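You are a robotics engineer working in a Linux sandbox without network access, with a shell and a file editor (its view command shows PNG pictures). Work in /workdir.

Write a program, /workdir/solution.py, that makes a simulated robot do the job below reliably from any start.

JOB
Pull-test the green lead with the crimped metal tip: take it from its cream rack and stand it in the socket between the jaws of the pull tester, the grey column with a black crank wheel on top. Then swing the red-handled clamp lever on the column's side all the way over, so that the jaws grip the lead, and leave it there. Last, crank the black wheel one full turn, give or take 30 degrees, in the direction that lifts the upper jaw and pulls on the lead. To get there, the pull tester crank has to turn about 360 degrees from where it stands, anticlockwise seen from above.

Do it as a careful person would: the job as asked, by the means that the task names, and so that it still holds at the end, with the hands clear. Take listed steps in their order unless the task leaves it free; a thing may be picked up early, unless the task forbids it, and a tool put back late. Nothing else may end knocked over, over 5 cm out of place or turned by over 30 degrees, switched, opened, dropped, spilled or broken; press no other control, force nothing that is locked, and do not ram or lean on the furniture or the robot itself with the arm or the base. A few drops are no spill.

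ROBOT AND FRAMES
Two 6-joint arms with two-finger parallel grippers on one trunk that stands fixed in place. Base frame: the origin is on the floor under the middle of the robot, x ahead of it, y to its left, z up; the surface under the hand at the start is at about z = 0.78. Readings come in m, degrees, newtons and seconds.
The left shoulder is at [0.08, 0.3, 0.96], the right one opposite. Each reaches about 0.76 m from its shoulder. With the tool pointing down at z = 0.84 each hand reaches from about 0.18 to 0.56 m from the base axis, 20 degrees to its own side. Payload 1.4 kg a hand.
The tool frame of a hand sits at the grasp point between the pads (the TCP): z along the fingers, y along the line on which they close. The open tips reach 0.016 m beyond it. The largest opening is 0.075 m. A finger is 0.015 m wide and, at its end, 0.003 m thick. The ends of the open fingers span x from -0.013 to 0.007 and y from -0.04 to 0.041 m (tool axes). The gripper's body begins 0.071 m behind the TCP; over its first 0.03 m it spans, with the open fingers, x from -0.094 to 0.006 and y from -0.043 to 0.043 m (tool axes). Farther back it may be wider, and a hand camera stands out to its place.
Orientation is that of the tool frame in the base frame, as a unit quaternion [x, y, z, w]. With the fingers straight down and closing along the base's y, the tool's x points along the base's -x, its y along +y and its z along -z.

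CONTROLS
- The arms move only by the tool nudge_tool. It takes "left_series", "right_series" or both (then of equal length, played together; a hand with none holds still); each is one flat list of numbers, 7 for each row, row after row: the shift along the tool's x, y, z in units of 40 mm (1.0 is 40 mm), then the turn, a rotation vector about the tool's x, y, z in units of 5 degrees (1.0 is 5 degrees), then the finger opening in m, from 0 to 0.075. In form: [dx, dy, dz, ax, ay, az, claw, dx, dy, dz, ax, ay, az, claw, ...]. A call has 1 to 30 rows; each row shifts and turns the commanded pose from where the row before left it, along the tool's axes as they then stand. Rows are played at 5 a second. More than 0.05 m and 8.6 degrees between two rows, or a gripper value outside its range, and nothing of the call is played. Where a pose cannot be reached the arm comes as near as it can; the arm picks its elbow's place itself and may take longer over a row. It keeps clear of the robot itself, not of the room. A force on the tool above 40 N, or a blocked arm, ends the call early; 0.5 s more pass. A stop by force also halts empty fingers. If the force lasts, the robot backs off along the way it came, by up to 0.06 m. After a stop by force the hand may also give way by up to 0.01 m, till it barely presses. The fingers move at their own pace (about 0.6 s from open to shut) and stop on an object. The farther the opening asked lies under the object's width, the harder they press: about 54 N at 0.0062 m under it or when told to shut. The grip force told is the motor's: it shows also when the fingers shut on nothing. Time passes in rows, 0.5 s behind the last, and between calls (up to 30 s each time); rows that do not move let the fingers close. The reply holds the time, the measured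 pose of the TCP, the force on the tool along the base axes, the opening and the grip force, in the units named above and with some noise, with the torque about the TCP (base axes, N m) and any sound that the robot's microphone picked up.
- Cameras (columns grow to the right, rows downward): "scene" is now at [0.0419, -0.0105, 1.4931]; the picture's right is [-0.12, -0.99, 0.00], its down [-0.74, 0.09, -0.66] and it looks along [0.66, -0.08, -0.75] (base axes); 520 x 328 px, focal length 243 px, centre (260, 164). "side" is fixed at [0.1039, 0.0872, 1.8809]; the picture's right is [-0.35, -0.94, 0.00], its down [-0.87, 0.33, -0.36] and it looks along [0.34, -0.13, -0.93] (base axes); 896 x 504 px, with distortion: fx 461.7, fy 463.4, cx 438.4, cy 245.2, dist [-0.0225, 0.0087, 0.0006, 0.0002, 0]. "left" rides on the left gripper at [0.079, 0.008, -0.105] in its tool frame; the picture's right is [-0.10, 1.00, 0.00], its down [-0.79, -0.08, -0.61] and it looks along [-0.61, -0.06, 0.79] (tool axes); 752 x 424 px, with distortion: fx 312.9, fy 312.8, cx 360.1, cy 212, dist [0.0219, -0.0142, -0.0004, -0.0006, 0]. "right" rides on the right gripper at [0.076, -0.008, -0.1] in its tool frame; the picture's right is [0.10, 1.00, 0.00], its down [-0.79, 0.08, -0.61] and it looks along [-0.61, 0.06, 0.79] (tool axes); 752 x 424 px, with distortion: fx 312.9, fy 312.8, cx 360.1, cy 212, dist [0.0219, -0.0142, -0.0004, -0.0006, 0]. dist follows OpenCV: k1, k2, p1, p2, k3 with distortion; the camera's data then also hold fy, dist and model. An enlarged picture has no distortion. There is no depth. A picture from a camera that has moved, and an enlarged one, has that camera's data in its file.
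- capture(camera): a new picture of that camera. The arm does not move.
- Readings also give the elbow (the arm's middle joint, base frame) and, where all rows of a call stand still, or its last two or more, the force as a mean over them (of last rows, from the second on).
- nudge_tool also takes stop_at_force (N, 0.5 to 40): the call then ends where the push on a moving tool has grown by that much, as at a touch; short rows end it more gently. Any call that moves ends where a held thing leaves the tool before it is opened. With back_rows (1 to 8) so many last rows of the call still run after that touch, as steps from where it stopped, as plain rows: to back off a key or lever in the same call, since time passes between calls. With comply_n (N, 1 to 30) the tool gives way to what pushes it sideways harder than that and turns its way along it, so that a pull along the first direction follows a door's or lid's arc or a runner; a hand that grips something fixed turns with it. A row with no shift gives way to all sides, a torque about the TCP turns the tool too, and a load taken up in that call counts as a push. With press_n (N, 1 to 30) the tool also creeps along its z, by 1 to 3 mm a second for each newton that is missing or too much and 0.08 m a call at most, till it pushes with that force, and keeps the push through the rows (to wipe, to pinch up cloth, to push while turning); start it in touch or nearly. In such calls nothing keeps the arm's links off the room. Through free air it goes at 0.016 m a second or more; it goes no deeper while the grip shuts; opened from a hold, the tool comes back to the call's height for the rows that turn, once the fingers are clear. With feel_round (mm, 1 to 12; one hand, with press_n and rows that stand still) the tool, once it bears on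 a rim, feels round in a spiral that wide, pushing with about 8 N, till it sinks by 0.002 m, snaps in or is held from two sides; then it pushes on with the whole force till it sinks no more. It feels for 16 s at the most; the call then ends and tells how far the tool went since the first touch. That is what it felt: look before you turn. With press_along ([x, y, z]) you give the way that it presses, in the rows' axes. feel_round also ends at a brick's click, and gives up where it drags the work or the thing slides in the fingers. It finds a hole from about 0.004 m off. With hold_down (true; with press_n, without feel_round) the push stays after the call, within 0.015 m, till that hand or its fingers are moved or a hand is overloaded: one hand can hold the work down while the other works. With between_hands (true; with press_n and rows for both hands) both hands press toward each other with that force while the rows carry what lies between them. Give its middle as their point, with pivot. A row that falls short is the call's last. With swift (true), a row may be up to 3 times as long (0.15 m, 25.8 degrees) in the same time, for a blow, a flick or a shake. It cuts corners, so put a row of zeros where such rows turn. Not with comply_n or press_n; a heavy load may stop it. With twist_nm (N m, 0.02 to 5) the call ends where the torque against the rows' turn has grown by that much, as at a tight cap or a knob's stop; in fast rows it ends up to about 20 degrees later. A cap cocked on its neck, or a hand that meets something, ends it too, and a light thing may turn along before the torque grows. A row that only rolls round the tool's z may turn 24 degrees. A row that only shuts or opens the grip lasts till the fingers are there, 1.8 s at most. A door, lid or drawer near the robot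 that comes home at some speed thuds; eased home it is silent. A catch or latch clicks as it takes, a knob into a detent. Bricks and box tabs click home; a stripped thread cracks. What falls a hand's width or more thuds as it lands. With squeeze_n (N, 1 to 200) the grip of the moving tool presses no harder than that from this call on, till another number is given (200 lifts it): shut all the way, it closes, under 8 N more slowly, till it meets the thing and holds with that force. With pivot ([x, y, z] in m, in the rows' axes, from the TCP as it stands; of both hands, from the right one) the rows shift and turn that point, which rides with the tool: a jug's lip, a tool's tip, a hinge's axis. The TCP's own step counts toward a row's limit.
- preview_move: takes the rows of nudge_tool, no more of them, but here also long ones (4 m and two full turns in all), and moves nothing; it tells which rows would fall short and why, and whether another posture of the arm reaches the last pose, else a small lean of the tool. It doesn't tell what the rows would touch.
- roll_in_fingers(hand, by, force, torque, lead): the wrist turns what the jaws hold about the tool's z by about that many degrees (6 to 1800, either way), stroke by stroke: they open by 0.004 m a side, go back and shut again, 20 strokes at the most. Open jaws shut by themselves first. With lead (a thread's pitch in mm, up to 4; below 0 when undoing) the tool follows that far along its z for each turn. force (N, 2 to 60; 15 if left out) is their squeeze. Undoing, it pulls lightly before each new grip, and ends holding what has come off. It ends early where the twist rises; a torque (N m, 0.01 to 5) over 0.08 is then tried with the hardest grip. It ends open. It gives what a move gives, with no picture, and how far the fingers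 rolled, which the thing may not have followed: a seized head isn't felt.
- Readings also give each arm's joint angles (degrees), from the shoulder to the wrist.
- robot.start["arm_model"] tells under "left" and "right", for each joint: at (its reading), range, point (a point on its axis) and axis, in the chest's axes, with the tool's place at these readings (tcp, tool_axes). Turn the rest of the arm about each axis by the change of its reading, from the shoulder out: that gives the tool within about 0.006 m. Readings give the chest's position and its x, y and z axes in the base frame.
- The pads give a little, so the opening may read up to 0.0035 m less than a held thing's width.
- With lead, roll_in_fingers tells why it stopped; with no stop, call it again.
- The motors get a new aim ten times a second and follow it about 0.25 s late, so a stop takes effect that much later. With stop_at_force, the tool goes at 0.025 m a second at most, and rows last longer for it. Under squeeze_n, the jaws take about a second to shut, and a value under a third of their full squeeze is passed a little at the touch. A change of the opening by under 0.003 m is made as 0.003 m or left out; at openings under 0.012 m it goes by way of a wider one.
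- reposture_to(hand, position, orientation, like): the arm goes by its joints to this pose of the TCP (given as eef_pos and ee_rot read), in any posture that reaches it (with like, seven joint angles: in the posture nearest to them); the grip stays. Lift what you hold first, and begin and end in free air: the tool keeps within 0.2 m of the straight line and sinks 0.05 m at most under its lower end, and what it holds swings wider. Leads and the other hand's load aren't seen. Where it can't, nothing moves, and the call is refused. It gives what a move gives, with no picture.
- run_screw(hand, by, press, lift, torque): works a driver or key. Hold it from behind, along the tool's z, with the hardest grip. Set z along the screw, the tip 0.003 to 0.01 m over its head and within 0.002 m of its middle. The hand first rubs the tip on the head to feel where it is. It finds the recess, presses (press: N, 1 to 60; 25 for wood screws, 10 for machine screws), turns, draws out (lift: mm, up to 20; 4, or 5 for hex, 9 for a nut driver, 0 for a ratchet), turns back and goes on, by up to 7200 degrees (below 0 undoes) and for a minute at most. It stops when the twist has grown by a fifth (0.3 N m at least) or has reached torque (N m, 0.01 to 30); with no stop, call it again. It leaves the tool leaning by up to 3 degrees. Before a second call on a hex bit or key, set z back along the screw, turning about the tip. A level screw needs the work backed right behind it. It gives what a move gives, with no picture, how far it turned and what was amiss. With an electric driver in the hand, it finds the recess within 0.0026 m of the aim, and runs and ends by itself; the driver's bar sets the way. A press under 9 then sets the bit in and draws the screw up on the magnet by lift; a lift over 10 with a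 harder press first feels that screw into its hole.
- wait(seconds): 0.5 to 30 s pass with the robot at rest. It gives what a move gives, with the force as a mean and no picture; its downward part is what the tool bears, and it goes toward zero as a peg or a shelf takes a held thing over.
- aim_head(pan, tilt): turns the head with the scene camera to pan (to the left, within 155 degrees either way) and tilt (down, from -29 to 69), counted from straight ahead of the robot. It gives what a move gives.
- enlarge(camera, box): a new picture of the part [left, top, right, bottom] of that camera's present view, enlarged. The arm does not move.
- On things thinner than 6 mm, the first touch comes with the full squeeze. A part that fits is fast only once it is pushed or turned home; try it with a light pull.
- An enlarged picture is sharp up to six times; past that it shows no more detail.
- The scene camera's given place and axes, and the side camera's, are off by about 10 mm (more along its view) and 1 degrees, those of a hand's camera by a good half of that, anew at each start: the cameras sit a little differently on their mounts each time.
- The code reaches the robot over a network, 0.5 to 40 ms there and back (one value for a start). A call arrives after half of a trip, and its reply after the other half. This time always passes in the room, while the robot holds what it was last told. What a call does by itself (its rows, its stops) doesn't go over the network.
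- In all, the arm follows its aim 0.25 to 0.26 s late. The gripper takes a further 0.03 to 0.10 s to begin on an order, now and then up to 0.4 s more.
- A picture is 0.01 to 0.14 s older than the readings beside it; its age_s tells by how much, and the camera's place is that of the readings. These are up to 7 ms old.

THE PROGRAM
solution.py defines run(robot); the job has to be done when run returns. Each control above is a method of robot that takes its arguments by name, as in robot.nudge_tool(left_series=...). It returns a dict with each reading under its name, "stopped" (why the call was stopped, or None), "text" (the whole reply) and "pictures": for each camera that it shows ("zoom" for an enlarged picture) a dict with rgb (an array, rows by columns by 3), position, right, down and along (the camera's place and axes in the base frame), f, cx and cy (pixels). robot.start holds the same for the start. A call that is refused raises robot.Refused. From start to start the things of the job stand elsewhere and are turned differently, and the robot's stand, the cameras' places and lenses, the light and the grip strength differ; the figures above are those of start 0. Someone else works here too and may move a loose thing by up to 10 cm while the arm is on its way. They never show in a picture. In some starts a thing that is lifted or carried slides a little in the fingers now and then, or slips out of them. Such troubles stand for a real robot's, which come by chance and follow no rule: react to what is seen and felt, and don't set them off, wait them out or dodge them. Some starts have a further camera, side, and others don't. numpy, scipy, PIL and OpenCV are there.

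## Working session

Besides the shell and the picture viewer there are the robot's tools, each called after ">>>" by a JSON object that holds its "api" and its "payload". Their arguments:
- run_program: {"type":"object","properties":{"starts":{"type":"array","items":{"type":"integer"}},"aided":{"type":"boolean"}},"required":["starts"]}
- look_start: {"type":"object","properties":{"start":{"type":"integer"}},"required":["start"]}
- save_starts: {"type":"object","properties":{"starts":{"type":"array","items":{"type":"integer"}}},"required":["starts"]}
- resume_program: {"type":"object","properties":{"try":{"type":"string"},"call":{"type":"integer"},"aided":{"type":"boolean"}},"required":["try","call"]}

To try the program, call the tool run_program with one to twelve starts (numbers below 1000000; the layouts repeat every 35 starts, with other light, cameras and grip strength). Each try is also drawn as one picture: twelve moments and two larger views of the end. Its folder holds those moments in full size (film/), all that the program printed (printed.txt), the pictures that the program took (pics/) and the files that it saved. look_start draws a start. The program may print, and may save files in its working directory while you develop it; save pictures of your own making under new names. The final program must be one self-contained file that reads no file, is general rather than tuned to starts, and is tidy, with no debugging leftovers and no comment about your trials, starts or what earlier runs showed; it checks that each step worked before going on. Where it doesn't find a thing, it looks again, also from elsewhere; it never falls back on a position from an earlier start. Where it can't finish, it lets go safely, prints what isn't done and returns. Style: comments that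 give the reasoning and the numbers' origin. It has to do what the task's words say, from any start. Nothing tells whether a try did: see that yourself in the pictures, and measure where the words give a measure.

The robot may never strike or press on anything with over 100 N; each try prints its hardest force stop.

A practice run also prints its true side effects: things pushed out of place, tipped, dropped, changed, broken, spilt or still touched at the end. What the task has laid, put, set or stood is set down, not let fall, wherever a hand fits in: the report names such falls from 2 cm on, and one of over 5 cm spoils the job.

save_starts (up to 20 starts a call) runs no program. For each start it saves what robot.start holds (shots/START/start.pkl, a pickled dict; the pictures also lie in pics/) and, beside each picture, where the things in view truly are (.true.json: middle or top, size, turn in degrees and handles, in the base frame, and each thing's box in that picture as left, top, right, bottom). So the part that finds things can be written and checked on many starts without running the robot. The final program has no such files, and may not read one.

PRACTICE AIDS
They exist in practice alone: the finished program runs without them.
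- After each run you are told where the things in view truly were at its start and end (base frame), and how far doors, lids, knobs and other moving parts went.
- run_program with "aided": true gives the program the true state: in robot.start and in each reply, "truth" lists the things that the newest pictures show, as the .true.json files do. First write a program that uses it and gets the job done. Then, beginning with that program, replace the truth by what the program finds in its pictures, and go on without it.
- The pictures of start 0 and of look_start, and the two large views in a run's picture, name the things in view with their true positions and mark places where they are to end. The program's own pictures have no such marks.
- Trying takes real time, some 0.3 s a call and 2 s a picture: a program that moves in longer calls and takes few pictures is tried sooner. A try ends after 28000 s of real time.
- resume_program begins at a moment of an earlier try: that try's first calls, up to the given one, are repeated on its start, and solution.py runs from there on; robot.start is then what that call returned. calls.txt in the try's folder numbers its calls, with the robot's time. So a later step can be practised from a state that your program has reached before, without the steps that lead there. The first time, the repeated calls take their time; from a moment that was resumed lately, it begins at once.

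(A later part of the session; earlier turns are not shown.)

```bash
cd /workdir; ls; ls dev; cat dev/vis.py
```

```text
dev
kin.py
pics
runs
shots
solution.py
start0
summ.py
ba.py
bp.py
crop.py
dims.py
e1.py
e2.py
e3.py
fing.py
fing2.py
lib0.py
model.py
mont.py
ov.py
rack.py
reach.py
t1.py
vis.py
import itertools
import cv2
import numpy as np
from scipy.spatial import ConvexHull
from scipy.spatial.transform import Rotation as Rot


def unit(v):
    return v / np.linalg.norm(v, axis=-1, keepdims=True)


def turn(axis, degrees):
    return Rot.from_euler(axis, degrees, degrees=True).as_matrix()


def block(x0, x1, y0, y1, z0, z1, bevel):
    """Corners of a box with bevelled edges."""
    mid = np.array([x0 + x1, y0 + y1, z0 + z1]) / 2
    half = np.array([x1 - x0, y1 - y0, z1 - z0]) / 2
    return np.array([mid + np.array(s) * (half - bevel * (np.arange(3) != k))
                     for s in itertools.product((-1, 1), repeat=3) for k in range(3)])


def rod(a, b, radius, sides=24):
    """Corners of a round rod from a to b."""
    a, b = np.array(a, float), np.array(b, float)
    u = unit(np.cross(b - a, [0.3, 0.9, 0.3]))
    v = unit(np.cross(b - a, u))
    t = np.arange(sides)[:, None] * 2 * np.pi / sides
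    ring = radius * (np.cos(t) * u + np.sin(t) * v)
    return np.vstack([a + ring, b + ring])


class Shape:
    """Convex parts (corners in mm, spacing of edge samples in mm) and the edges that they show."""

    def __init__(self, parts):
        self.planes, rows = [], []
        for k, (corners, gap) in enumerate(parts):
            hull = ConvexHull(corners)
            self.planes.append(np.unique(hull.equations.round(5), axis=0))
            for i, (tri, near) in enumerate(zip(hull.simplices, hull.neighbors)):
                for m, j in enumerate(near):
                    n1, n2 = hull.equations[i, :3], hull.equations[j, :3]
                    if j < i or n1 @ n2 > 0.9999 or not gap:
                        continue
                    a, b = corners[np.delete(tri, m)]
                    n = int(np.linalg.norm(b - a) / gap + 0.4)
                    rows += [np.r_[a + (b - a) * (s + 0.5) / n, unit(b - a), n1, n2, k] for s in range(n)]
        rows = np.array(rows)
        self.at, self.way, self.n1, self.n2 = (rows[:, i:i + 3] for i in (0, 3, 6, 9))
        self.part = rows[:, 12]
        self.crease = (self.n1 * self.n2).sum(1) < 0.85

    def hidden(self, points, eye, own=None):
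        """Which points lie behind a part, seen from eye."""
        sight = eye - points
        out = np.zeros(len(points), bool)
        for k, planes in enumerate(self.planes):
            rate = sight @ planes[:, :3].T
            rate[np.abs(rate) < 1e-9] = 1e-9
            t = -(points @ planes[:, :3].T + planes[:, 3] + 0.05) / rate
            enter = np.where(rate < 0, t, 0).max(1).clip(0)
            leave = np.where(rate > 0, t, 1).min(1)
            out |= (enter < leave) & (True if own is None else own != k)
        return out

    def edges(self, eye):
        sight = eye - self.at
        f1, f2 = (sight * self.n1).sum(1) > 0, (sight * self.n2).sum(1) > 0
        i = np.flatnonzero((f1 != f2) | (f1 & f2 & self.crease))
        i = i[~self.hidden(self.at[i], eye, self.part[i])]
        return self.at[i], self.way[i], (f1 != f2)[i]


class View:
    """An undistorted picture with its camera's place (mm) and axes (rows: right, down, along)."""

    def __init__(self, picture):
        self.f, self.c = picture['f'], np.array([picture['cx'], picture['cy']])
        self.rgb = np.ascontiguousarray(picture['rgb'])
        if 'dist' in picture:
            K = np.array([[self.f, 0, self.c[0]], [0, picture['fy'], self.c[1]], [0, 0, 1]])
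            K2 = K.copy()
            K2[1, 1] = self.f
            maps = cv2.initUndistortRectifyMap(K, np.array(picture['dist']), None, K2, self.rgb.shape[1::-1], cv2.CV_32FC1)
            self.rgb = cv2.remap(self.rgb, *maps, cv2.INTER_CUBIC, borderMode=cv2.BORDER_REPLICATE)
        self.eye = np.array(picture['position']) * 1000
        self.axes = Rot.from_matrix([picture['right'], picture['down'], picture['along']]).as_matrix()
        self.size = np.array(self.rgb.shape[1::-1])

    def pixel(self, local):
        return self.c + self.f * local[..., :2] / local[..., 2:]

    def ray(self, uv):
        uv = np.asarray(uv, float)
        return unit(np.concatenate([(uv - self.c) / self.f, np.ones(uv.shape[:-1] + (1,))], -1))

    def field(self, blur):
        """Edge strength and doubled edge direction at each pixel."""
        if not hasattr(self, 'fields'):
            self.fields = {}
        if blur not in self.fields:
            im = np.sqrt(self.rgb / max(np.percentile(self.rgb, 95), 1)).astype(np.float32)
            im = cv2.GaussianBlur(im, (0, 0), blur)
            gx, gy = (cv2.Scharr(im, cv2.CV_32F, *d) * blur / 32 for d in ((1, 0), (0, 1)))
            xx, yy, xy = (gx * gx).sum(2), (gy * gy).sum(2), (gx * gy).sum(2)
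            size = np.sqrt(xx + yy) + 1e-6
            self.fields[blur] = np.dstack([size, (xx - yy) / size ** 2, 2 * xy / size ** 2]).astype(np.float32)
        return self.fields[blur]


def sample(image, uv):
    uv = np.asarray(uv, np.float32)
    return cv2.remap(image, uv[..., 0], uv[..., 1], cv2.INTER_LINEAR)


class Fit:
    """A camera's place and axes in the frame of a shape, found by laying the shape's edges on the picture's."""

    def __init__(self, view, shape, axes, eye, blind=None):
        self.view, self.shape, self.axes, self.eye, self.blind = view, shape, axes, eye, blind
        self.score = 0

    def local(self, points):
        return (np.asarray(points, float) - self.eye) @ self.axes.T

    def pixel(self, points):
        return self.view.pixel(self.local(points))

    def outline(self, margin=-3):
        points, ways, rim = self.shape.edges(self.eye)
        X, W = self.local(points), ways @ self.axes.T
        X[:, 2] = X[:, 2].clip(1)
        uv = self.view.pixel(X)
        along = W[:, :2] - X[:, :2] / X[:, 2:] * W[:, 2:]
        keep = ((uv > -margin) & (uv < self.view.size + margin)).all(1) & (np.linalg.norm(along, axis=1) > 0.2)
        if self.blind is not None:
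            keep &= ~self.blind(X / X[:, 2:])
        normal = unit(along[keep])[:, ::-1] * [1, -1]
        return X[keep], uv[keep], normal, np.where(rim[keep], 1, 0.5)

    def move(self, step):
        """Turn (radians) and shift (mm) the shape in the camera's axes."""
        self.axes = Rot.from_rotvec(step[:3]).as_matrix() @ self.axes
        self.eye = self.eye - self.axes.T @ step[3:]

    def profiles(self, reach, blur):
        X, uv, n, weight = self.outline()
        f = self.view.f
        g = np.c_[n, -(n * X[:, :2]).sum(1) / X[:, 2]] * f / X[:, 2:]
        J = np.c_[np.cross(X, g), g]
        d = np.arange(-reach, reach + 0.1, 0.5)
        m = sample(self.view.field(blur), uv[:, None] + d[:, None] * n[:, None])
        agree = m[..., 1] * (n[:, :1] ** 2 - n[:, 1:] ** 2) + m[..., 2] * 2 * n[:, :1] * n[:, 1:]
        return J, weight, d, m[..., 0], agree

    def search(self, spread, blur):
        """Cross-entropy search for the step that puts most of the edges on edges of the same direction."""
        J, weight, d, size, agree = self.profiles(3 * spread, blur)
        table = size / (size + 0.03) * agree * np.abs(agree) * weight[:, None]
        table[:, [0, -1]] = 0
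        cov = np.linalg.inv(J.T @ J / len(J) / spread ** 2 * 2 + np.diag([0.1 ** -2] * 3 + [15. ** -2] * 3))
        rng, mean, rows = np.random.default_rng(0), np.zeros(6), np.arange(len(J))
        for _ in range(10):
            steps = mean + rng.standard_normal((200, 6)) @ np.linalg.cholesky(cov).T
            cells = np.rint((steps @ J.T - d[0]) * 2).astype(int).clip(0, len(d) - 1)
            best = steps[np.argsort(-table[rows, cells].sum(1))[:25]]
            cov = 0.3 * cov + 0.7 * (best - mean).T @ (best - mean) / len(best)
            mean = best.mean(0)
        self.move(mean)

    def polish(self, blur=0.9):
        """Least squares to the nearest edge; score is the share of the outline that lies within a pixel of one."""
        for reach in (2.5, 2, 1.5, 1.5, 1.2, 1.2):
            J, weight, d, size, agree = self.profiles(4, blur)
            mid, before, after = size[:, 1:-1], size[:, :-2], size[:, 2:]
            peak = (mid > before) & (mid >= after) & (agree[:, 1:-1] > 0.7) & (mid > 0.008)
            where = d[1:-1] + 0.25 * (after - before) / np.maximum(2 * mid - before - after, 1e-9)
            worth = peak * mid / (mid + 0.02) * (1 - (where / reach) ** 2).clip(0) ** 2
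            pick = np.arange(len(J)), worth.argmax(1)
            w, miss = worth[pick] * weight, np.where(worth[pick] > 0, where[pick], 0)
            H = (J.T * w) @ J + np.diag([0.01 ** -2] * 3 + [2. ** -2] * 3)
            self.move(np.linalg.solve(H, (J.T * w) @ miss))
        self.score = w.sum() / weight.sum()
        return self

    def refine(self, spread):
        while spread > 1.4:
            self.search(spread, round(max(0.9, spread / 3.5), 1))
            spread /= 2
        return self.polish()


def find(view, shape, axes, eye, centre, shift, rolls, scales, blind=None, tries=4):
    """The best Fit within shift pixels of a guess, over rolls (degrees) and scales about the point centre."""
    m = view.field(1.2)
    m = cv2.GaussianBlur(m[..., 1:] * (m[..., :1] / (m[..., :1] + 0.03)), (0, 0), 1.5)
    pad = 2 * int(shift / 2)
    m = np.pad(m[::2, ::2], ((pad // 2,) * 2, (pad // 2,) * 2, (0, 0)))
    found = []
    for roll, scale in itertools.product(rolls, scales):
        sight = unit(centre - eye)
        fit = Fit(view, shape, axes @ Rot.from_rotvec(sight * np.radians(roll)).as_matrix(), centre + (eye - centre) / scale, blind)
        X, uv, n, weight = fit.outline(0)
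        if len(uv) < 50:
            continue
        stamp = np.zeros((m.shape[0] - pad, m.shape[1] - pad, 2), np.float32)
        cell = np.minimum(np.rint(uv / 2).astype(int), np.array(stamp.shape[1::-1]) - 1)
        np.add.at(stamp, (cell[:, 1], cell[:, 0]), np.c_[n[:, 0] ** 2 - n[:, 1] ** 2, 2 * n[:, 0] * n[:, 1]] * weight[:, None])
        match = cv2.matchTemplate(m, stamp, cv2.TM_CCORR) / weight.sum()
        for _ in range(2):
            _, top, _, (x, y) = cv2.minMaxLoc(match)
            found.append((top, fit, np.array([2 * x - pad, 2 * y - pad])))
            match[max(y - 4, 0):y + 5, max(x - 4, 0):x + 5] = -1
    fits = []
    for top, fit, offset in sorted(found, key=lambda a: -a[0])[:tries]:
        a = unit(fit.local(centre))
        b = view.ray(fit.pixel(centre) + offset)
        fit = Fit(view, shape, Rot.from_rotvec(np.cross(a, b)).as_matrix() @ fit.axes, fit.eye, blind)
        fits.append(fit.refine(7))
    return max(fits, key=lambda fit: fit.score, default=None)
```

```bash
cd /workdir; cat kin.py dev/lib0.py dev/model.py dev/rack.py dev/fing2.py dev/ov.py dev/crop.py dev/mont.py
```

```text
import numpy as np, pickle
from scipy.spatial.transform import Rotation as Rot
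from scipy.optimize import least_squares
d=pickle.load(open('/workdir/shots/0/start.pkl','rb'))
AM=d['arm_model']; CH=np.array([0,0,0.96])
IDX=[0,1,3,4,5,6]
def fk(side,q,allp=False):
    m=AM[side]; R=np.eye(3); t=np.zeros(3); pts=[]
    for j,i in enumerate(IDX):
        a=np.array(m['axis'][i]); a/=np.linalg.norm(a); p=np.array(m['point'][i])
        pts.append(R@p+t+CH)
        r=Rot.from_rotvec(a*np.radians(q[j]-m['at'][i])).as_matrix()
        t=R@(p-r@p)+t; R=R@r
    P=R@np.array(m['tcp'])+t+CH; RR=R@np.array(m['tool_axes']).T
    return (P,RR,pts) if allp else (P,RR)
def ik(side,P,R,q0=None):
    m=AM[side]; lo=np.array([m['range'][i][0] for i in IDX]); hi=np.array([m['range'][i][1] for i in IDX])
    if q0 is None: q0=np.array([m['at'][i] for i in IDX])
    def f(q):
        p,r=fk(side,q); return np.r_[(p-P)*1000,np.degrees(Rot.from_matrix(r@R.T).as_rotvec())*3]
    s=least_squares(f,np.clip(q0,lo+.1,hi-.1),bounds=(lo,hi))
    return s.x,np.linalg.norm(s.fun[:3]),np.linalg.norm(s.fun[3:])/3
def pose(yaw,pitch,roll=0):
    # heading yaw (deg), pitch below horizontal (90 = down)
    D=np.array([[-1,0,0],[0,1,0],[0,0,-1.]]).T
    return Rot.from_euler('z',yaw,degrees=True).as_matrix()@Rot.from_euler('y',pitch-90,degrees=True).as_matrix()@D@Rot.from_euler('z',roll,degrees=True).as_matrix()
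if __name__=='__main__':
    np.set_printoptions(precision=3,suppress=True,linewidth=150)
    print(pose(0,0))
    for side in('left','right'):
      for P in ([0.22,0.01,0.88],[0.267,-0.04,0.88],[0.32,-0.09,0.88],[0.38,0.07,0.88],[0.46,0.01,0.88],[0.46,-0.03,0.89],[0.51,0.02,0.89],[0.56,0.07,0.89],[0.61,0.02,0.89]):
        print(side,P)
        for pitch in (0,20,45,70,90):
            out=[]
            for yaw in (-45,-20,0,20,45):
                q,e,er=ik(side,np.array(P),pose(yaw,pitch))
                out.append('ok ' if e<1 and er<1 else '-- ')
            print('   ',pitch,''.join(out), ik(side,np.array(P),pose(0,pitch))[0].round())
import numpy as np, json, pickle
from scipy.spatial.transform import Rotation as Rot
np.set_printoptions(precision=4,suppress=True,linewidth=150)
def pose(yaw,pitch,roll=0):
    D=np.diag([-1,1,-1.])
    return Rot.from_euler('z',yaw,degrees=True).as_matrix()@Rot.from_euler('y',pitch-90,degrees=True).as_matrix()@D@Rot.from_euler('z',roll,degrees=True).as_matrix()
def proj(p,X):
    d=np.array(X)-p['position']
    return p['cx']+p['f']*d@p['right']/(d@p['along']), p['cy']+p['f']*d@p['down']/(d@p['along'])
class Arm:
    def __init__(s,robot,side):
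        s.robot=robot; s.side=side; s.read(robot.start); s.cp=s.p.copy(); s.cR=s.R.copy(); s.claw=0.075
    def read(s,r):
        s.r=r; s.p=np.array(r[s.side+'_eef_pos']); s.R=Rot.from_quat(r[s.side+'_ee_rot']).as_matrix(); s.F=np.array(r[s.side+'_force']); s.w=r[s.side+'_width']; s.q=r[s.side+'_joint angles']
    def rows(s,way,step=0.025,ang=6):
        out=[]; p,R=s.cp,s.cR
        for P,Q in way:
            rv=Rot.from_matrix(R.T@Q).as_rotvec(); n=max(1,int(np.ceil(max(np.linalg.norm(P-p)/step,np.degrees(np.linalg.norm(rv))/ang))))
            dp=(P-p)/n
            for i in range(n):
                out.append(list(R.T@dp/0.04)+list(np.degrees(rv)/n/5)+[s.claw]); R=R@Rot.from_rotvec(rv/n).as_matrix()
            p=P
        return out
    def path(s,way,step=0.025,ang=6,hold=0,**kw):
        way=[(np.array(P,float),Q) for P,Q in way]
        rows=s.rows(way,step,ang)+[[0]*6+[s.claw]]*hold
        for i in range(0,len(rows),30):
            r=s.robot.nudge_tool(**{s.side+'_series':[float(x) for row in rows[i:i+30] for x in row]},**kw); s.read(r)
            ex=[l for l in r['text'].split('\n') if not any(l.startswith(k) for k in('clock','left_','right_','chest','head','left joints','right joints'))]
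            if ex or r['stopped']: print('   !',r['stopped'],ex)
            if r['stopped']: break
        s.cp,s.cR=way[-1]
        print(s.side,'t',r['clock'],'cmd',s.cp,'err mm',((s.p-s.cp)*1000).round(1),'deg',np.degrees(Rot.from_matrix(s.R@s.cR.T).as_rotvec()).round(1),'F',s.F,'w',s.w,'q',s.q)
        return r
    def go(s,P,Q=None,**kw): return s.path([(P,s.cR if Q is None else Q)],**kw)
    def grip(s,w,**kw):
        s.claw=w; return s.go(s.cp,**kw)
def truth(r): 
    T={}
    for t in r['truth']: T.setdefault(t['name'],t)
    return T
def zoom(robot,cam,pic,X,k):
    u,v=proj(pic,X); h,w=pic['rgb'].shape[:2]
    u=np.clip(u,w/2/k+.01,w-w/2/k-.01); v=np.clip(v,h/2/k+.01,h-h/2/k-.01)
    return robot.enlarge(camera=cam,box=[float(u-w/2/k),float(v-h/2/k),float(u+w/2/k),float(v+h/2/k)])
def tester_parts(P,lever=0,crank=0):
    globals().update(P)
    arm = turn('z', 104.5+lever) @ [1, 0, 0]
    hub = np.array([40, 50, 110])
    knob=np.array([95,0,0])+turn('z',crank)@[0,-45,0]
    parts=[]
    for z in (59,107):
        parts+=[(block(mx0,mx1,22-my,22+my,z-mz,z+mz,c),2),(block(fx0,fx1,fy0,fy1,z-mz,z+mz,c),2)]
    parts+=[(block(hx0,fx1,fy1,hy1,107-mz,107+mz,c),3),(block(sx0,fx1,fy1,sy1,sz0,sz1,c),3),
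      (block(-px,px,-px,-4.5,0,pz,pc),2),(block(-px,px,4.5,px,0,pz,pc),2),(block(-px,-4.5,-4.5,4.5,0,pz,pc),2),(block(4.5,px,-4.5,4.5,0,pz,pc),2),(block(-px,px,-px,px,base,0,pc),2),
      (block(47-nx,47+nx,-ny,ny,161-nz,161+nz,nc),2),(block(cx0,cx1,-cy,cy,base,cz,cc),4),
      (block(bx0,bx1,by0,by1,base,bz,bc),5),(block(plx0,plx1,ply0,ply1,-20,base,plc),5),
      (rod([95,0,wz0],[95,0,wz1],wr),8),(rod(knob+[0,0,wz1],knob+[0,0,kz],kr),3),
      (rod(hub+l0*arm,hub+l1*arm,lr),2),(rod(hub-[0,0,hz],hub+[0,0,hz],hr),3),(rod(hub+hr*arm,hub+l0*arm,ar),2),
      (block(tx0,fx1,ty0,ty1,tz0,tz1,c),3),(rod([47,0,167],[47,0,tpz],2.5),3),(rod([47,0,120],[47,0,155],6.5),0)]
    return parts
P0=dict(c=1.5,mx0=-12,mx1=14,my=8,mz=13,fx0=-12,fx1=60,fy0=-24.5,fy1=-4.5,hx0=16,hy1=30,sx0=15,sy1=45,sz0=46,sz1=56,px=10.5,pz=45,pc=1.2,base=-8,nx=12.5,ny=12,nz=6,nc=1.5,cx0=60,cx1=130,cy=35,cz=215,cc=4,
 bx0=-30,bx1=170,by0=-260,by1=-100,bz=152,bc=6,plx0=-60,plx1=210,ply0=-300,ply1=100,plc=2,wz0=222,wz1=234,wr=54,kz=294,kr=9,l0=47,l1=81,lr=9,hz=8,hr=10,ar=4,tx0=30,ty0=30,ty1=58,tz0=92,tz1=102,tpz=205)
import sys,time,glob,pickle,os; sys.path.insert(0,'/workdir/dev')
from dims import *
def rack_parts(P):
    globals().update(P)
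    parts=[(block(-rx,-h,-ry,ry,rb,rz,rc),5),(block(h,rx,-ry,ry,rb,rz,rc),5),(block(-rx,rx,-ry,ry,0,rb,bc),5)]
    ys=[-ry]+[y+s*h for y in(-80,-40,0,40,80) for s in(-1,1)]+[ry]
    parts+=[(block(-h,h,a,b,rb,rz,dc),3) for a,b in zip(ys[::2],ys[1::2])]
    for y in(-80,-40,0,40,80):
        parts+=[(rod([0,y,8],[0,y,b0],sr,16),2),(rod([0,y,b0],[0,y,b1],br,16),1),(block(-tx,tx,y-ty,y+ty,b1,top,0.2),1.5)]
    return parts
P=dict(rx=30,ry=100,rz=48,rb=8,rc=2.5,bc=1.2,h=4.5,dc=1,sr=2.2,br=2.6,b0=108,b1=116,top=126,tx=2.5,ty=1)
sh=Shape(rack_parts(P)); fits=[]
for f,S in [('006_start2/pics/'+k,[380,-80,780]) for k in('005_left','006_zoom','010_right','012_zoom')]+[('008_start1/pics/'+k,[380,34,780]) for k in('001_zoom','009_left','010_zoom','012_left','013_zoom')]+[('004_start0/pics/002_zoom',[267,-80,780]),('004_start0/pics/004_zoom',[267,-80,780])]:
    v=View(load('runs/'+f))
    if f[-8:] in('006_zoom','012_zoom','013_zoom') : fit=Fit(v,sh,fits[-1].axes,fits[-1].eye).refine(6)
    else: fit=find(v,sh,v.axes,v.eye-S,np.array([0,0,70.]),v.f*0.17,(-4,0,4),(.93,1,1.07))
    print(f,round(fit.score,3),fit.eye-(v.eye-S),np.degrees(Rot.from_matrix(fit.axes.T@v.axes).as_rotvec())); fits.append(fit)
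sh=refine_dims(rack_parts,P,fits,[n for n in P if n not in('top',)],iters=(4,)*3+(3,)*3+(2,)*3+(1.3,)*4)
save([overlay(fits[i].view,fits[i].axes,fits[i].eye,sh,1.2) for i in(1,6,8,10)],cols=2)
import sys,time,glob,pickle,os; sys.path.insert(0,'/workdir/dev')
from ov import *
from scipy.optimize import least_squares
np.set_printoptions(precision=1,suppress=True,linewidth=150)
class Outline:
    def __init__(s,P,w,gap=.5):
        s.P=P; rows=[]; s.B=[]
        for sg in(-1,1):
            Q=(P+[0,w/2,0])*[1,sg,1]
            for i in range(len(P)-1):
                n=NS[i]
                for t in (np.arange(n)+.5)/n:
                    rows.append(np.r_[Q[i]+(Q[i+1]-Q[i])*t,unit(Q[i+1]-Q[i])]); b=np.zeros((len(P),3,3)); b[i]=np.diag([1,sg,1])*(1-t); b[i+1]=np.diag([1,sg,1])*t; s.B.append(b.reshape(-1,3))
        rows=np.array(rows); s.at,s.way=rows[:,:3],rows[:,3:]; s.B=np.array(s.B)
    def edges(s,eye): return s.at,s.way,np.ones(len(s.at),bool)
NS=[30,30,8,16,30]
def tool_view(pic,r,side):
    v=View(pic); R=Rot.from_quat(r[side+'_ee_rot']).as_matrix()
    return v,v.axes@R,R.T@(v.eye-1000*np.array(r[side+'_eef_pos']))
Rn=Rot.from_matrix([[-0.098, 0.995, 0.001], [-0.787, -0.077, -0.612], [-0.609, -0.06, 0.791]]).as_matrix(); Cn=np.array([79.2,7.8,-105.5])
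if __name__=='__main__':
    b='runs/008_start1/pics/'
    vs=[(View(load(b+'004_zoom')),75),(View(load(b+'019_zoom')),30),(View(load(b+'021_zoom')),12.2),(View(load(b+'017_zoom')),75)]
    pk=[(0,-1,1,94,258),(0,1,1,649,220),(0,-1,2,157,169),(0,1,2,583,134),(0,-1,3,171,171),(0,1,3,571,137),(0,-1,4,185,212),(0,1,4,568.5,180),
        (1,-1,1,228,252),(1,-1,2,275,159),(1,-1,3,288,160),(1,-1,4,296,203),(0,-1,0,0,356),(0,-1,5,185,420)]
    def res(x):
        r=[]; Rr=Rot.from_rotvec(np.radians(x[:3])).as_matrix()@Rn; Cc=Cn+x[3:6]; P=x[6:].reshape(-1,3)
        for k,s,i,u,vv in pk: r+=list(vs[k][0].pixel(Rr@((P[i]+[0,vs[k][1]/2,0])*[1,s,1]-Cc))-(u,vv))
        return np.r_[r,x[:3]/.6,x[3:6]/4,(P[3,2]-16)*2,P[5,1]-P[4,1],(P[0,0]-P[1,0]-2)]
    s=least_squares(res,np.r_[np.zeros(6),[0,5,0]*6]); print(s.x[:6],s.x[6:].reshape(-1,3),s.fun)
    x=s.x; P=x[6:].reshape(-1,3); R0=Rot.from_rotvec(np.radians(x[:3])).as_matrix()@Rn; C0=Cn+x[3:6]
    groups=[[Fit(v,None,R0,C0) for v,w in vs]]; ws=[[w for v,w in vs]]; noms=[(Rn,Cn)]
    for st in sorted(os.listdir('shots'),key=int):
        if not os.path.exists(f'shots/{st}/start.pkl'): continue
        d=pickle.load(open(f'shots/{st}/start.pkl','rb'))
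        for side in('left','right'):
            v,R,C=tool_view(d['pictures'][side],d,side)
            f=find(v,Outline(P,75),R,C,np.array([0,0,0.]),30,(-1.5,0,1.5),(.93,.96,1,1.04,1.08),tries=2)
            if f.score>0.3: groups.append([f]); ws.append([75]); noms.append((R,C))
    print(len(groups))
    for it,reach in enumerate([4,4,3,3,2,2,2,1.5,1.5,1.5]):
        N=P.size; H=np.eye(N)*.3; g=np.zeros(N); keep=[]
        for G,W,(Rm,Cm) in zip(groups,ws,noms):
            Js=[];As=[];ms=[];wt=[]
            for fit,w in zip(G,W):
                fit.shape=o=Outline(P,w); X,uv,nn,w0=fit.outline(); idx=np.linalg.norm((X@fit.axes+fit.eye)[:,None]-o.at,axis=2).argmin(1)
                J,weight,d,size,agree=fit.profiles(5,0.9)
                mid, before, after = size[:, 1:-1], size[:, :-2], size[:, 2:]
                peak = (mid > before) & (mid >= after) & (agree[:, 1:-1] > 0.7) & (mid > 0.008)
                where = d[1:-1] + 0.25 * (after - before) / np.maximum(2 * mid - before - after, 1e-9)
                worth = peak * mid / (mid + 0.02) * (1 - (where / reach) ** 2).clip(0) ** 2
                pick = np.arange(len(J)), worth.argmax(1)
                wt.append(worth[pick]); ms.append(np.where(worth[pick] > 0, where[pick], 0)); Js.append(J); As.append(np.einsum('ij,ikj->ik',J[:,3:]@fit.axes,o.B[idx]))
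            J,A,m,w=map(np.concatenate,(Js,As,ms,wt)); fit=G[0]
            dev=np.r_[Rot.from_matrix(fit.axes@Rm.T).as_rotvec(),-fit.axes@(fit.eye-Cm)]; Pr=np.diag([.01**-2]*3+[4.**-2]*3)*2
            Hj=(J.T*w)@J+Pr; gj=(J.T*w)@m-Pr@dev; Haj=(A.T*w)@J
            H+=(A.T*w)@A-Haj@np.linalg.solve(Hj,Haj.T); g+=(A.T*w)@m-Haj@np.linalg.solve(Hj,gj); keep.append((Hj,gj,Haj,w.mean()))
        st=np.linalg.solve(H,g); P=P+st.reshape(-1,3)
        for G,(Hj,gj,Haj,_) in zip(groups,keep):
            for fit in G: fit.move(np.linalg.solve(Hj,gj-Haj.T@st))
        print(np.mean([k[3] for k in keep]).round(3),end=' ')
    print(); print(P.round(2).tolist())
    D=np.array([np.r_[np.degrees(Rot.from_matrix(G[0].axes@n[0].T).as_rotvec()),G[0].eye-n[1]] for G,n in zip(groups,noms)]); print(D.mean(0),D.std(0),D[0]); print(np.sort([k[3] for k in keep]).round(2).tolist())
    save([overlay(f.view,f.axes,f.eye,Outline(P,w),1.2) for f,w in zip(groups[0][:2],ws[0])],cols=2)
import sys; sys.path.insert(0,'/workdir/dev')
from crop import *
from vis import *
exec(open('/workdir/dev/model.py').read())
def overlay(v,R,C,shape,k=2,gamma=.7):
    im=cv2.resize(v.rgb,None,fx=k,fy=k,interpolation=cv2.INTER_CUBIC); im=(255*(im/255.)**gamma).astype(np.uint8)
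    X,W,sil=shape.edges(C); Y=(X-C)@R.T; ok=Y[:,2]>20; uv=v.pixel(Y[ok])
    for (a,b),s in zip(uv,sil[ok]):
        if abs(a)<3000 and abs(b)<3000: cv2.circle(im,(int(((a+.5)*k-.5)*16),int(((b+.5)*k-.5)*16)),14,(255,0,255) if s else (0,255,255),-1,cv2.LINE_AA,4)
    return im
if __name__=='__main__':
    import pickle
    Cs=pickle.load(open('/tmp/cams.pkl','rb')); sh=Shape(tester_parts(P0))
    ims=[]
    for f,k,z in(('005_start0/pics/009_left','010_zoom',1.3),('005_start0/pics/016_left','017_zoom',1.3),('004_start0/pics/001_zoom','001_zoom',1.8),('004_start0/pics/003_zoom','002_zoom',1.15)):
        ims.append(overlay(View(load('runs/'+f)),*Cs[k],sh,z))
    save(ims,cols=2)
import numpy as np, cv2, json
def load(path):
    im=cv2.imread(path+'.png')[:,:,::-1].copy(); d=json.load(open(path+'.json'))
    p={k:(np.array(v) if isinstance(v,list) else v) for k,v in d.items()}; p['rgb']=im; return p
def crop(im,box,k,gamma=0.6,step=20):
    x0,y0,x1,y1=box
    c=cv2.resize(im[y0:y1,x0:x1],None,fx=k,fy=k,interpolation=cv2.INTER_CUBIC)
    c=(255*(c/255.)**gamma).astype(np.uint8)
    for x in range((x0//step+1)*step,x1,step):
        X=int((x-x0+.5)*k); cv2.putText(c,str(x),(X-12,12),0,0.4,(255,255,0),1)
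        for y in range((y0//step+1)*step,y1,step):
            Y=int((y-y0+.5)*k); cv2.drawMarker(c,(X,Y),(0,255,255),cv2.MARKER_CROSS,4,1)
    for y in range((y0//step+1)*step,y1,step): cv2.putText(c,str(y),(0,int((y-y0+.5)*k)+4),0,0.4,(255,255,0),1)
    return c
def save(ims,path='/tmp/m.png',cols=99):
    rows=[]
    for i in range(0,len(ims),cols):
        r=ims[i:i+cols]; h=max(a.shape[0] for a in r); rows.append(np.hstack([np.pad(a,((0,h-a.shape[0]),(0,4),(0,0))) for a in r]))
    w=max(r.shape[1] for r in rows)
    cv2.imwrite(path,np.vstack([np.pad(r,((0,4),(0,w-r.shape[1]),(0,0))) for r in rows])[:,:,::-1])
import sys
from PIL import Image, ImageDraw
# mont.py cols scale files...
cols=int(sys.argv[1]); sc=float(sys.argv[2]); fs=sys.argv[3:]
ims=[Image.open(f).convert('RGB') for f in fs]
ims=[i.resize((int(i.width*sc),int(i.height*sc)),Image.LANCZOS) for i in ims]
w=max(i.width for i in ims); h=max(i.height for i in ims)
W=Image.new('RGB',(w*cols,h*((len(ims)+cols-1)//cols)))
for k,i in enumerate(ims):
    ImageDraw.Draw(i).text((2,2),'/'.join(fs[k].split('/')[-3:]),fill=(255,255,0)); W.paste(i,(w*(k%cols),h*(k//cols)))
W.save('/tmp/m.png')
```

View /workdir/start0/pics/000_scene.png

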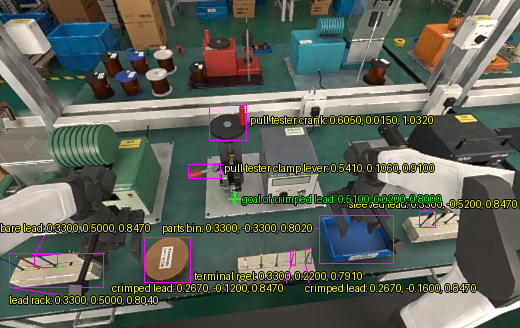

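```bash
cd /workdir; ls runs; ls runs/008_start1/pics runs/005_start0/pics runs/006_start2/pics | grep png | tr '\n' ' '; python3 dev/mont.py 2 1 runs/005_start0/pics/009_left.png runs/005_start0/pics/010_zoom.png runs/005_start0/pics/016_left.png runs/005_start0/pics/017_zoom.png runs/008_start1/pics/009_left.png runs/008_start1/pics/012_left.png; cat dev/e3.py; cat shots/0/pics/*scene.true.json | head -c 3500
```

```text
002_start1
004_start0
005_start0
006_start2
007_start1
008_start1
000_left.png 000_right.png 000_scene.png 000_side.png 001_zoom.png 002_zoom.png 007_left.png 009_left.png 010_zoom.png 011_zoom.png 012_zoom.png 016_left.png 017_zoom.png 019_left.png 020_zoom.png 025_right.png 026_zoom.png 000_left.png 000_right.png 000_scene.png 000_side.png 005_left.png 006_zoom.png 010_right.png 011_zoom.png 012_zoom.png 018_zoom.png 019_zoom.png 020_left.png 000_left.png 000_right.png 000_scene.png 000_side.png 001_zoom.png 002_zoom.png 003_zoom.png 004_zoom.png 009_left.png 010_zoom.png 012_left.png 013_zoom.png 017_zoom.png 019_zoom.png 021_zoom.png 042_left.png 059_left.png 073_left.png def run(robot):
    T=truth(robot.start); S=np.array(T['pull tester lead socket']['top']); G=np.array(T['crimped lead']['centre'])
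    L=Arm(robot,'left'); R=Arm(robot,'right')
    sp=robot.start['pictures']['scene']
    zoom(robot,'scene',sp,G+[0,-0.04,0],4)
    zoom(robot,'scene',sp,[0.38,0.5,0.85],4)
    zoom(robot,'scene',sp,[0.38,-0.6,0.85],4)
    robot.enlarge(camera='left',box=[230,130,490,290])
    L.go([0.36,0.28,0.99],pose(0,80))
    L.go(G+[-0.0,0.02,0.13],pose(0,60))
    L.go(G+[0.0,0,0.10],pose(0,60),hold=2)
    p=robot.capture(camera='left')['pictures']['left']
    zoom(robot,'left',p,G+[0,-0.02,0.03],2)
    L.go(G+[0.0,0,0.10],pose(-30,65),hold=2)
    p=robot.capture(camera='left')['pictures']['left']
    zoom(robot,'left',p,G+[0,0,0.03],4)
    L.go(S+[-0.07,0,0.19],pose(0,55),hold=2)
    for w in (0.075,0.03,0.012):
        L.grip(w,hold=3)
        robot.enlarge(camera='left',box=[230,130,490,290])
    L.go(S+[-0.04,0,0.17],pose(0,55),hold=2)
    for ax,seq in ((2,[-2]*4+[2]*6+[-2]*6),(0,[2]*3+[-2]*6+[2]*5),(1,[2]*6+[-2]*6)):
        for d in seq:
            L.go(L.cp+np.eye(3)[ax]*d/1000)
            if abs(d)==2 : pass
        robot.capture(camera='left')
{"time_s": 0.0, "things": [{"name": "crimped lead", "centre": [0.267, -0.04, 0.847], "size": [0.005, 0.005, 0.118], "yaw": -180.0, "tilt": 0, "foot_top_z": [0.788, 0.906]}, {"name": "pull tester lead socket", "top": [0.51, 0.02, 0.8], "size": [0.009, 0.009], "yaw": -90.0}, {"name": "pull tester clamp lever", "centre": [0.541, 0.106, 0.91], "handles": [[0.534, 0.132, 0.91]], "moves": "turns", "axis": [0.0, 0.0, 1.0], "pivot": [0.55, 0.07, 0.91], "now": 0.0, "shut_open": [0.0, 70.0], "box": [188, 164, 220, 178]}, {"name": "pull tester crank", "centre": [0.605, 0.015, 1.032], "handles": [[0.605, -0.025, 1.067]], "moves": "turns", "axis": [0.0, 0.0, 1.0], "pivot": [0.605, 0.02, 1.022], "now": -0.0, "shut_open": [0.0, 360.0], "box": [209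, 105, 246, 140]}, {"name": "parts bin", "centre": [0.33, -0.33, 0.802], "size": [0.18, 0.12, 0.045], "yaw": -90.0, "tilt": 0, "foot_top_z": [0.78, 0.825], "box": [319, 215, 393, 263]}, {"name": "terminal reel", "centre": [0.33, 0.22, 0.791], "size": [0.12, 0.12, 0.022], "yaw": -1.0, "tilt": 0, "foot_top_z": [0.78, 0.802], "box": [144, 237, 190, 282]}, {"name": "bare lead", "centre": [0.33, 0.42, 0.847], "size": [0.005, 0.005, 0.118], "yaw": 0.0, "tilt": 0, "foot_top_z": [0.788, 0.906]}, {"name": "crimped lead", "centre": [0.267, -0.16, 0.847], "size": [0.005, 0.005, 0.118], "yaw": 180.0, "tilt": 0, "foot_top_z": [0.788, 0.906], "box": [305, 248, 311, 263]}, {"name": "crimping machine start button", "centre": [0.471, 0.349, 0.843], "handles": [[0.467, 0.349, 0.843]], "moves": "slides", "axis": [1.0, 0.0, 0.0], "now": -0.0, "shut_open": [0.0, 0.004]}, {"name": "crimped lead", "centre": [0.267, -0.12, 0.847], "size": [0.005, 0.005, 0.118], "yaw": 180.0, "tilt": 0, "foot_top_z": [0.788, 0.906], "box": [290, 250, 295, 265]}, {"name": "pull tester zero button", "centre": [0.471, -0.195, 0.843], "handles": [[0.467, -0.195, 0.843]], "moves": "slides", "axis": [1.0, 0.0, 0.0], "now": -0.0, "shut_open": [0.0, 0.004]}, {"name": "crimping machine power switch", "centre": [0.468, 0.407, 0.84], "handles": [[0.462, 0.407, 0.84]], "moves": "turns", "axis": [1.0, 0.0, 0.0], "pivot": [0.48, 0.407, 0.84], "now": -0.0, "shut_open": [0.0, 90.0]}, {"name": "bare lead", "centre": [0.33, 0.5, 0.847], "size": [0.005, 0.005, 0.118], "yaw": 0.0, "tilt": 0, "foot_top_z": [0.788, 0.906], "box": [34, 254, 57, 267]}, {"name": "lead rack", "centre": [0.33, 0.5, 0.804], "size": [0.2, 0.06, 0.048], "yaw": -90.0, "tilt": 0, "foot_top_z": [0.78, 0.828], "box": [9, 253, 103, 287]}, {"name": "sleeved lead",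 "centre": [0.33, -0.52, 0.847], "size": [0.005, 0.005, 0.118], "yaw": 0.0, "tilt": 0, "foot_top_z": [0.788, 0.906], "box": [419, 211, 435, 227]}, {"name": "crimped lead", "centre": [0.267, -0.08, 0.847], "size": [0.005, 0.005, 0.118], "yaw": 180.0, "tilt": 0, "foot_top_z": [0.788, 0.906]}]}
```

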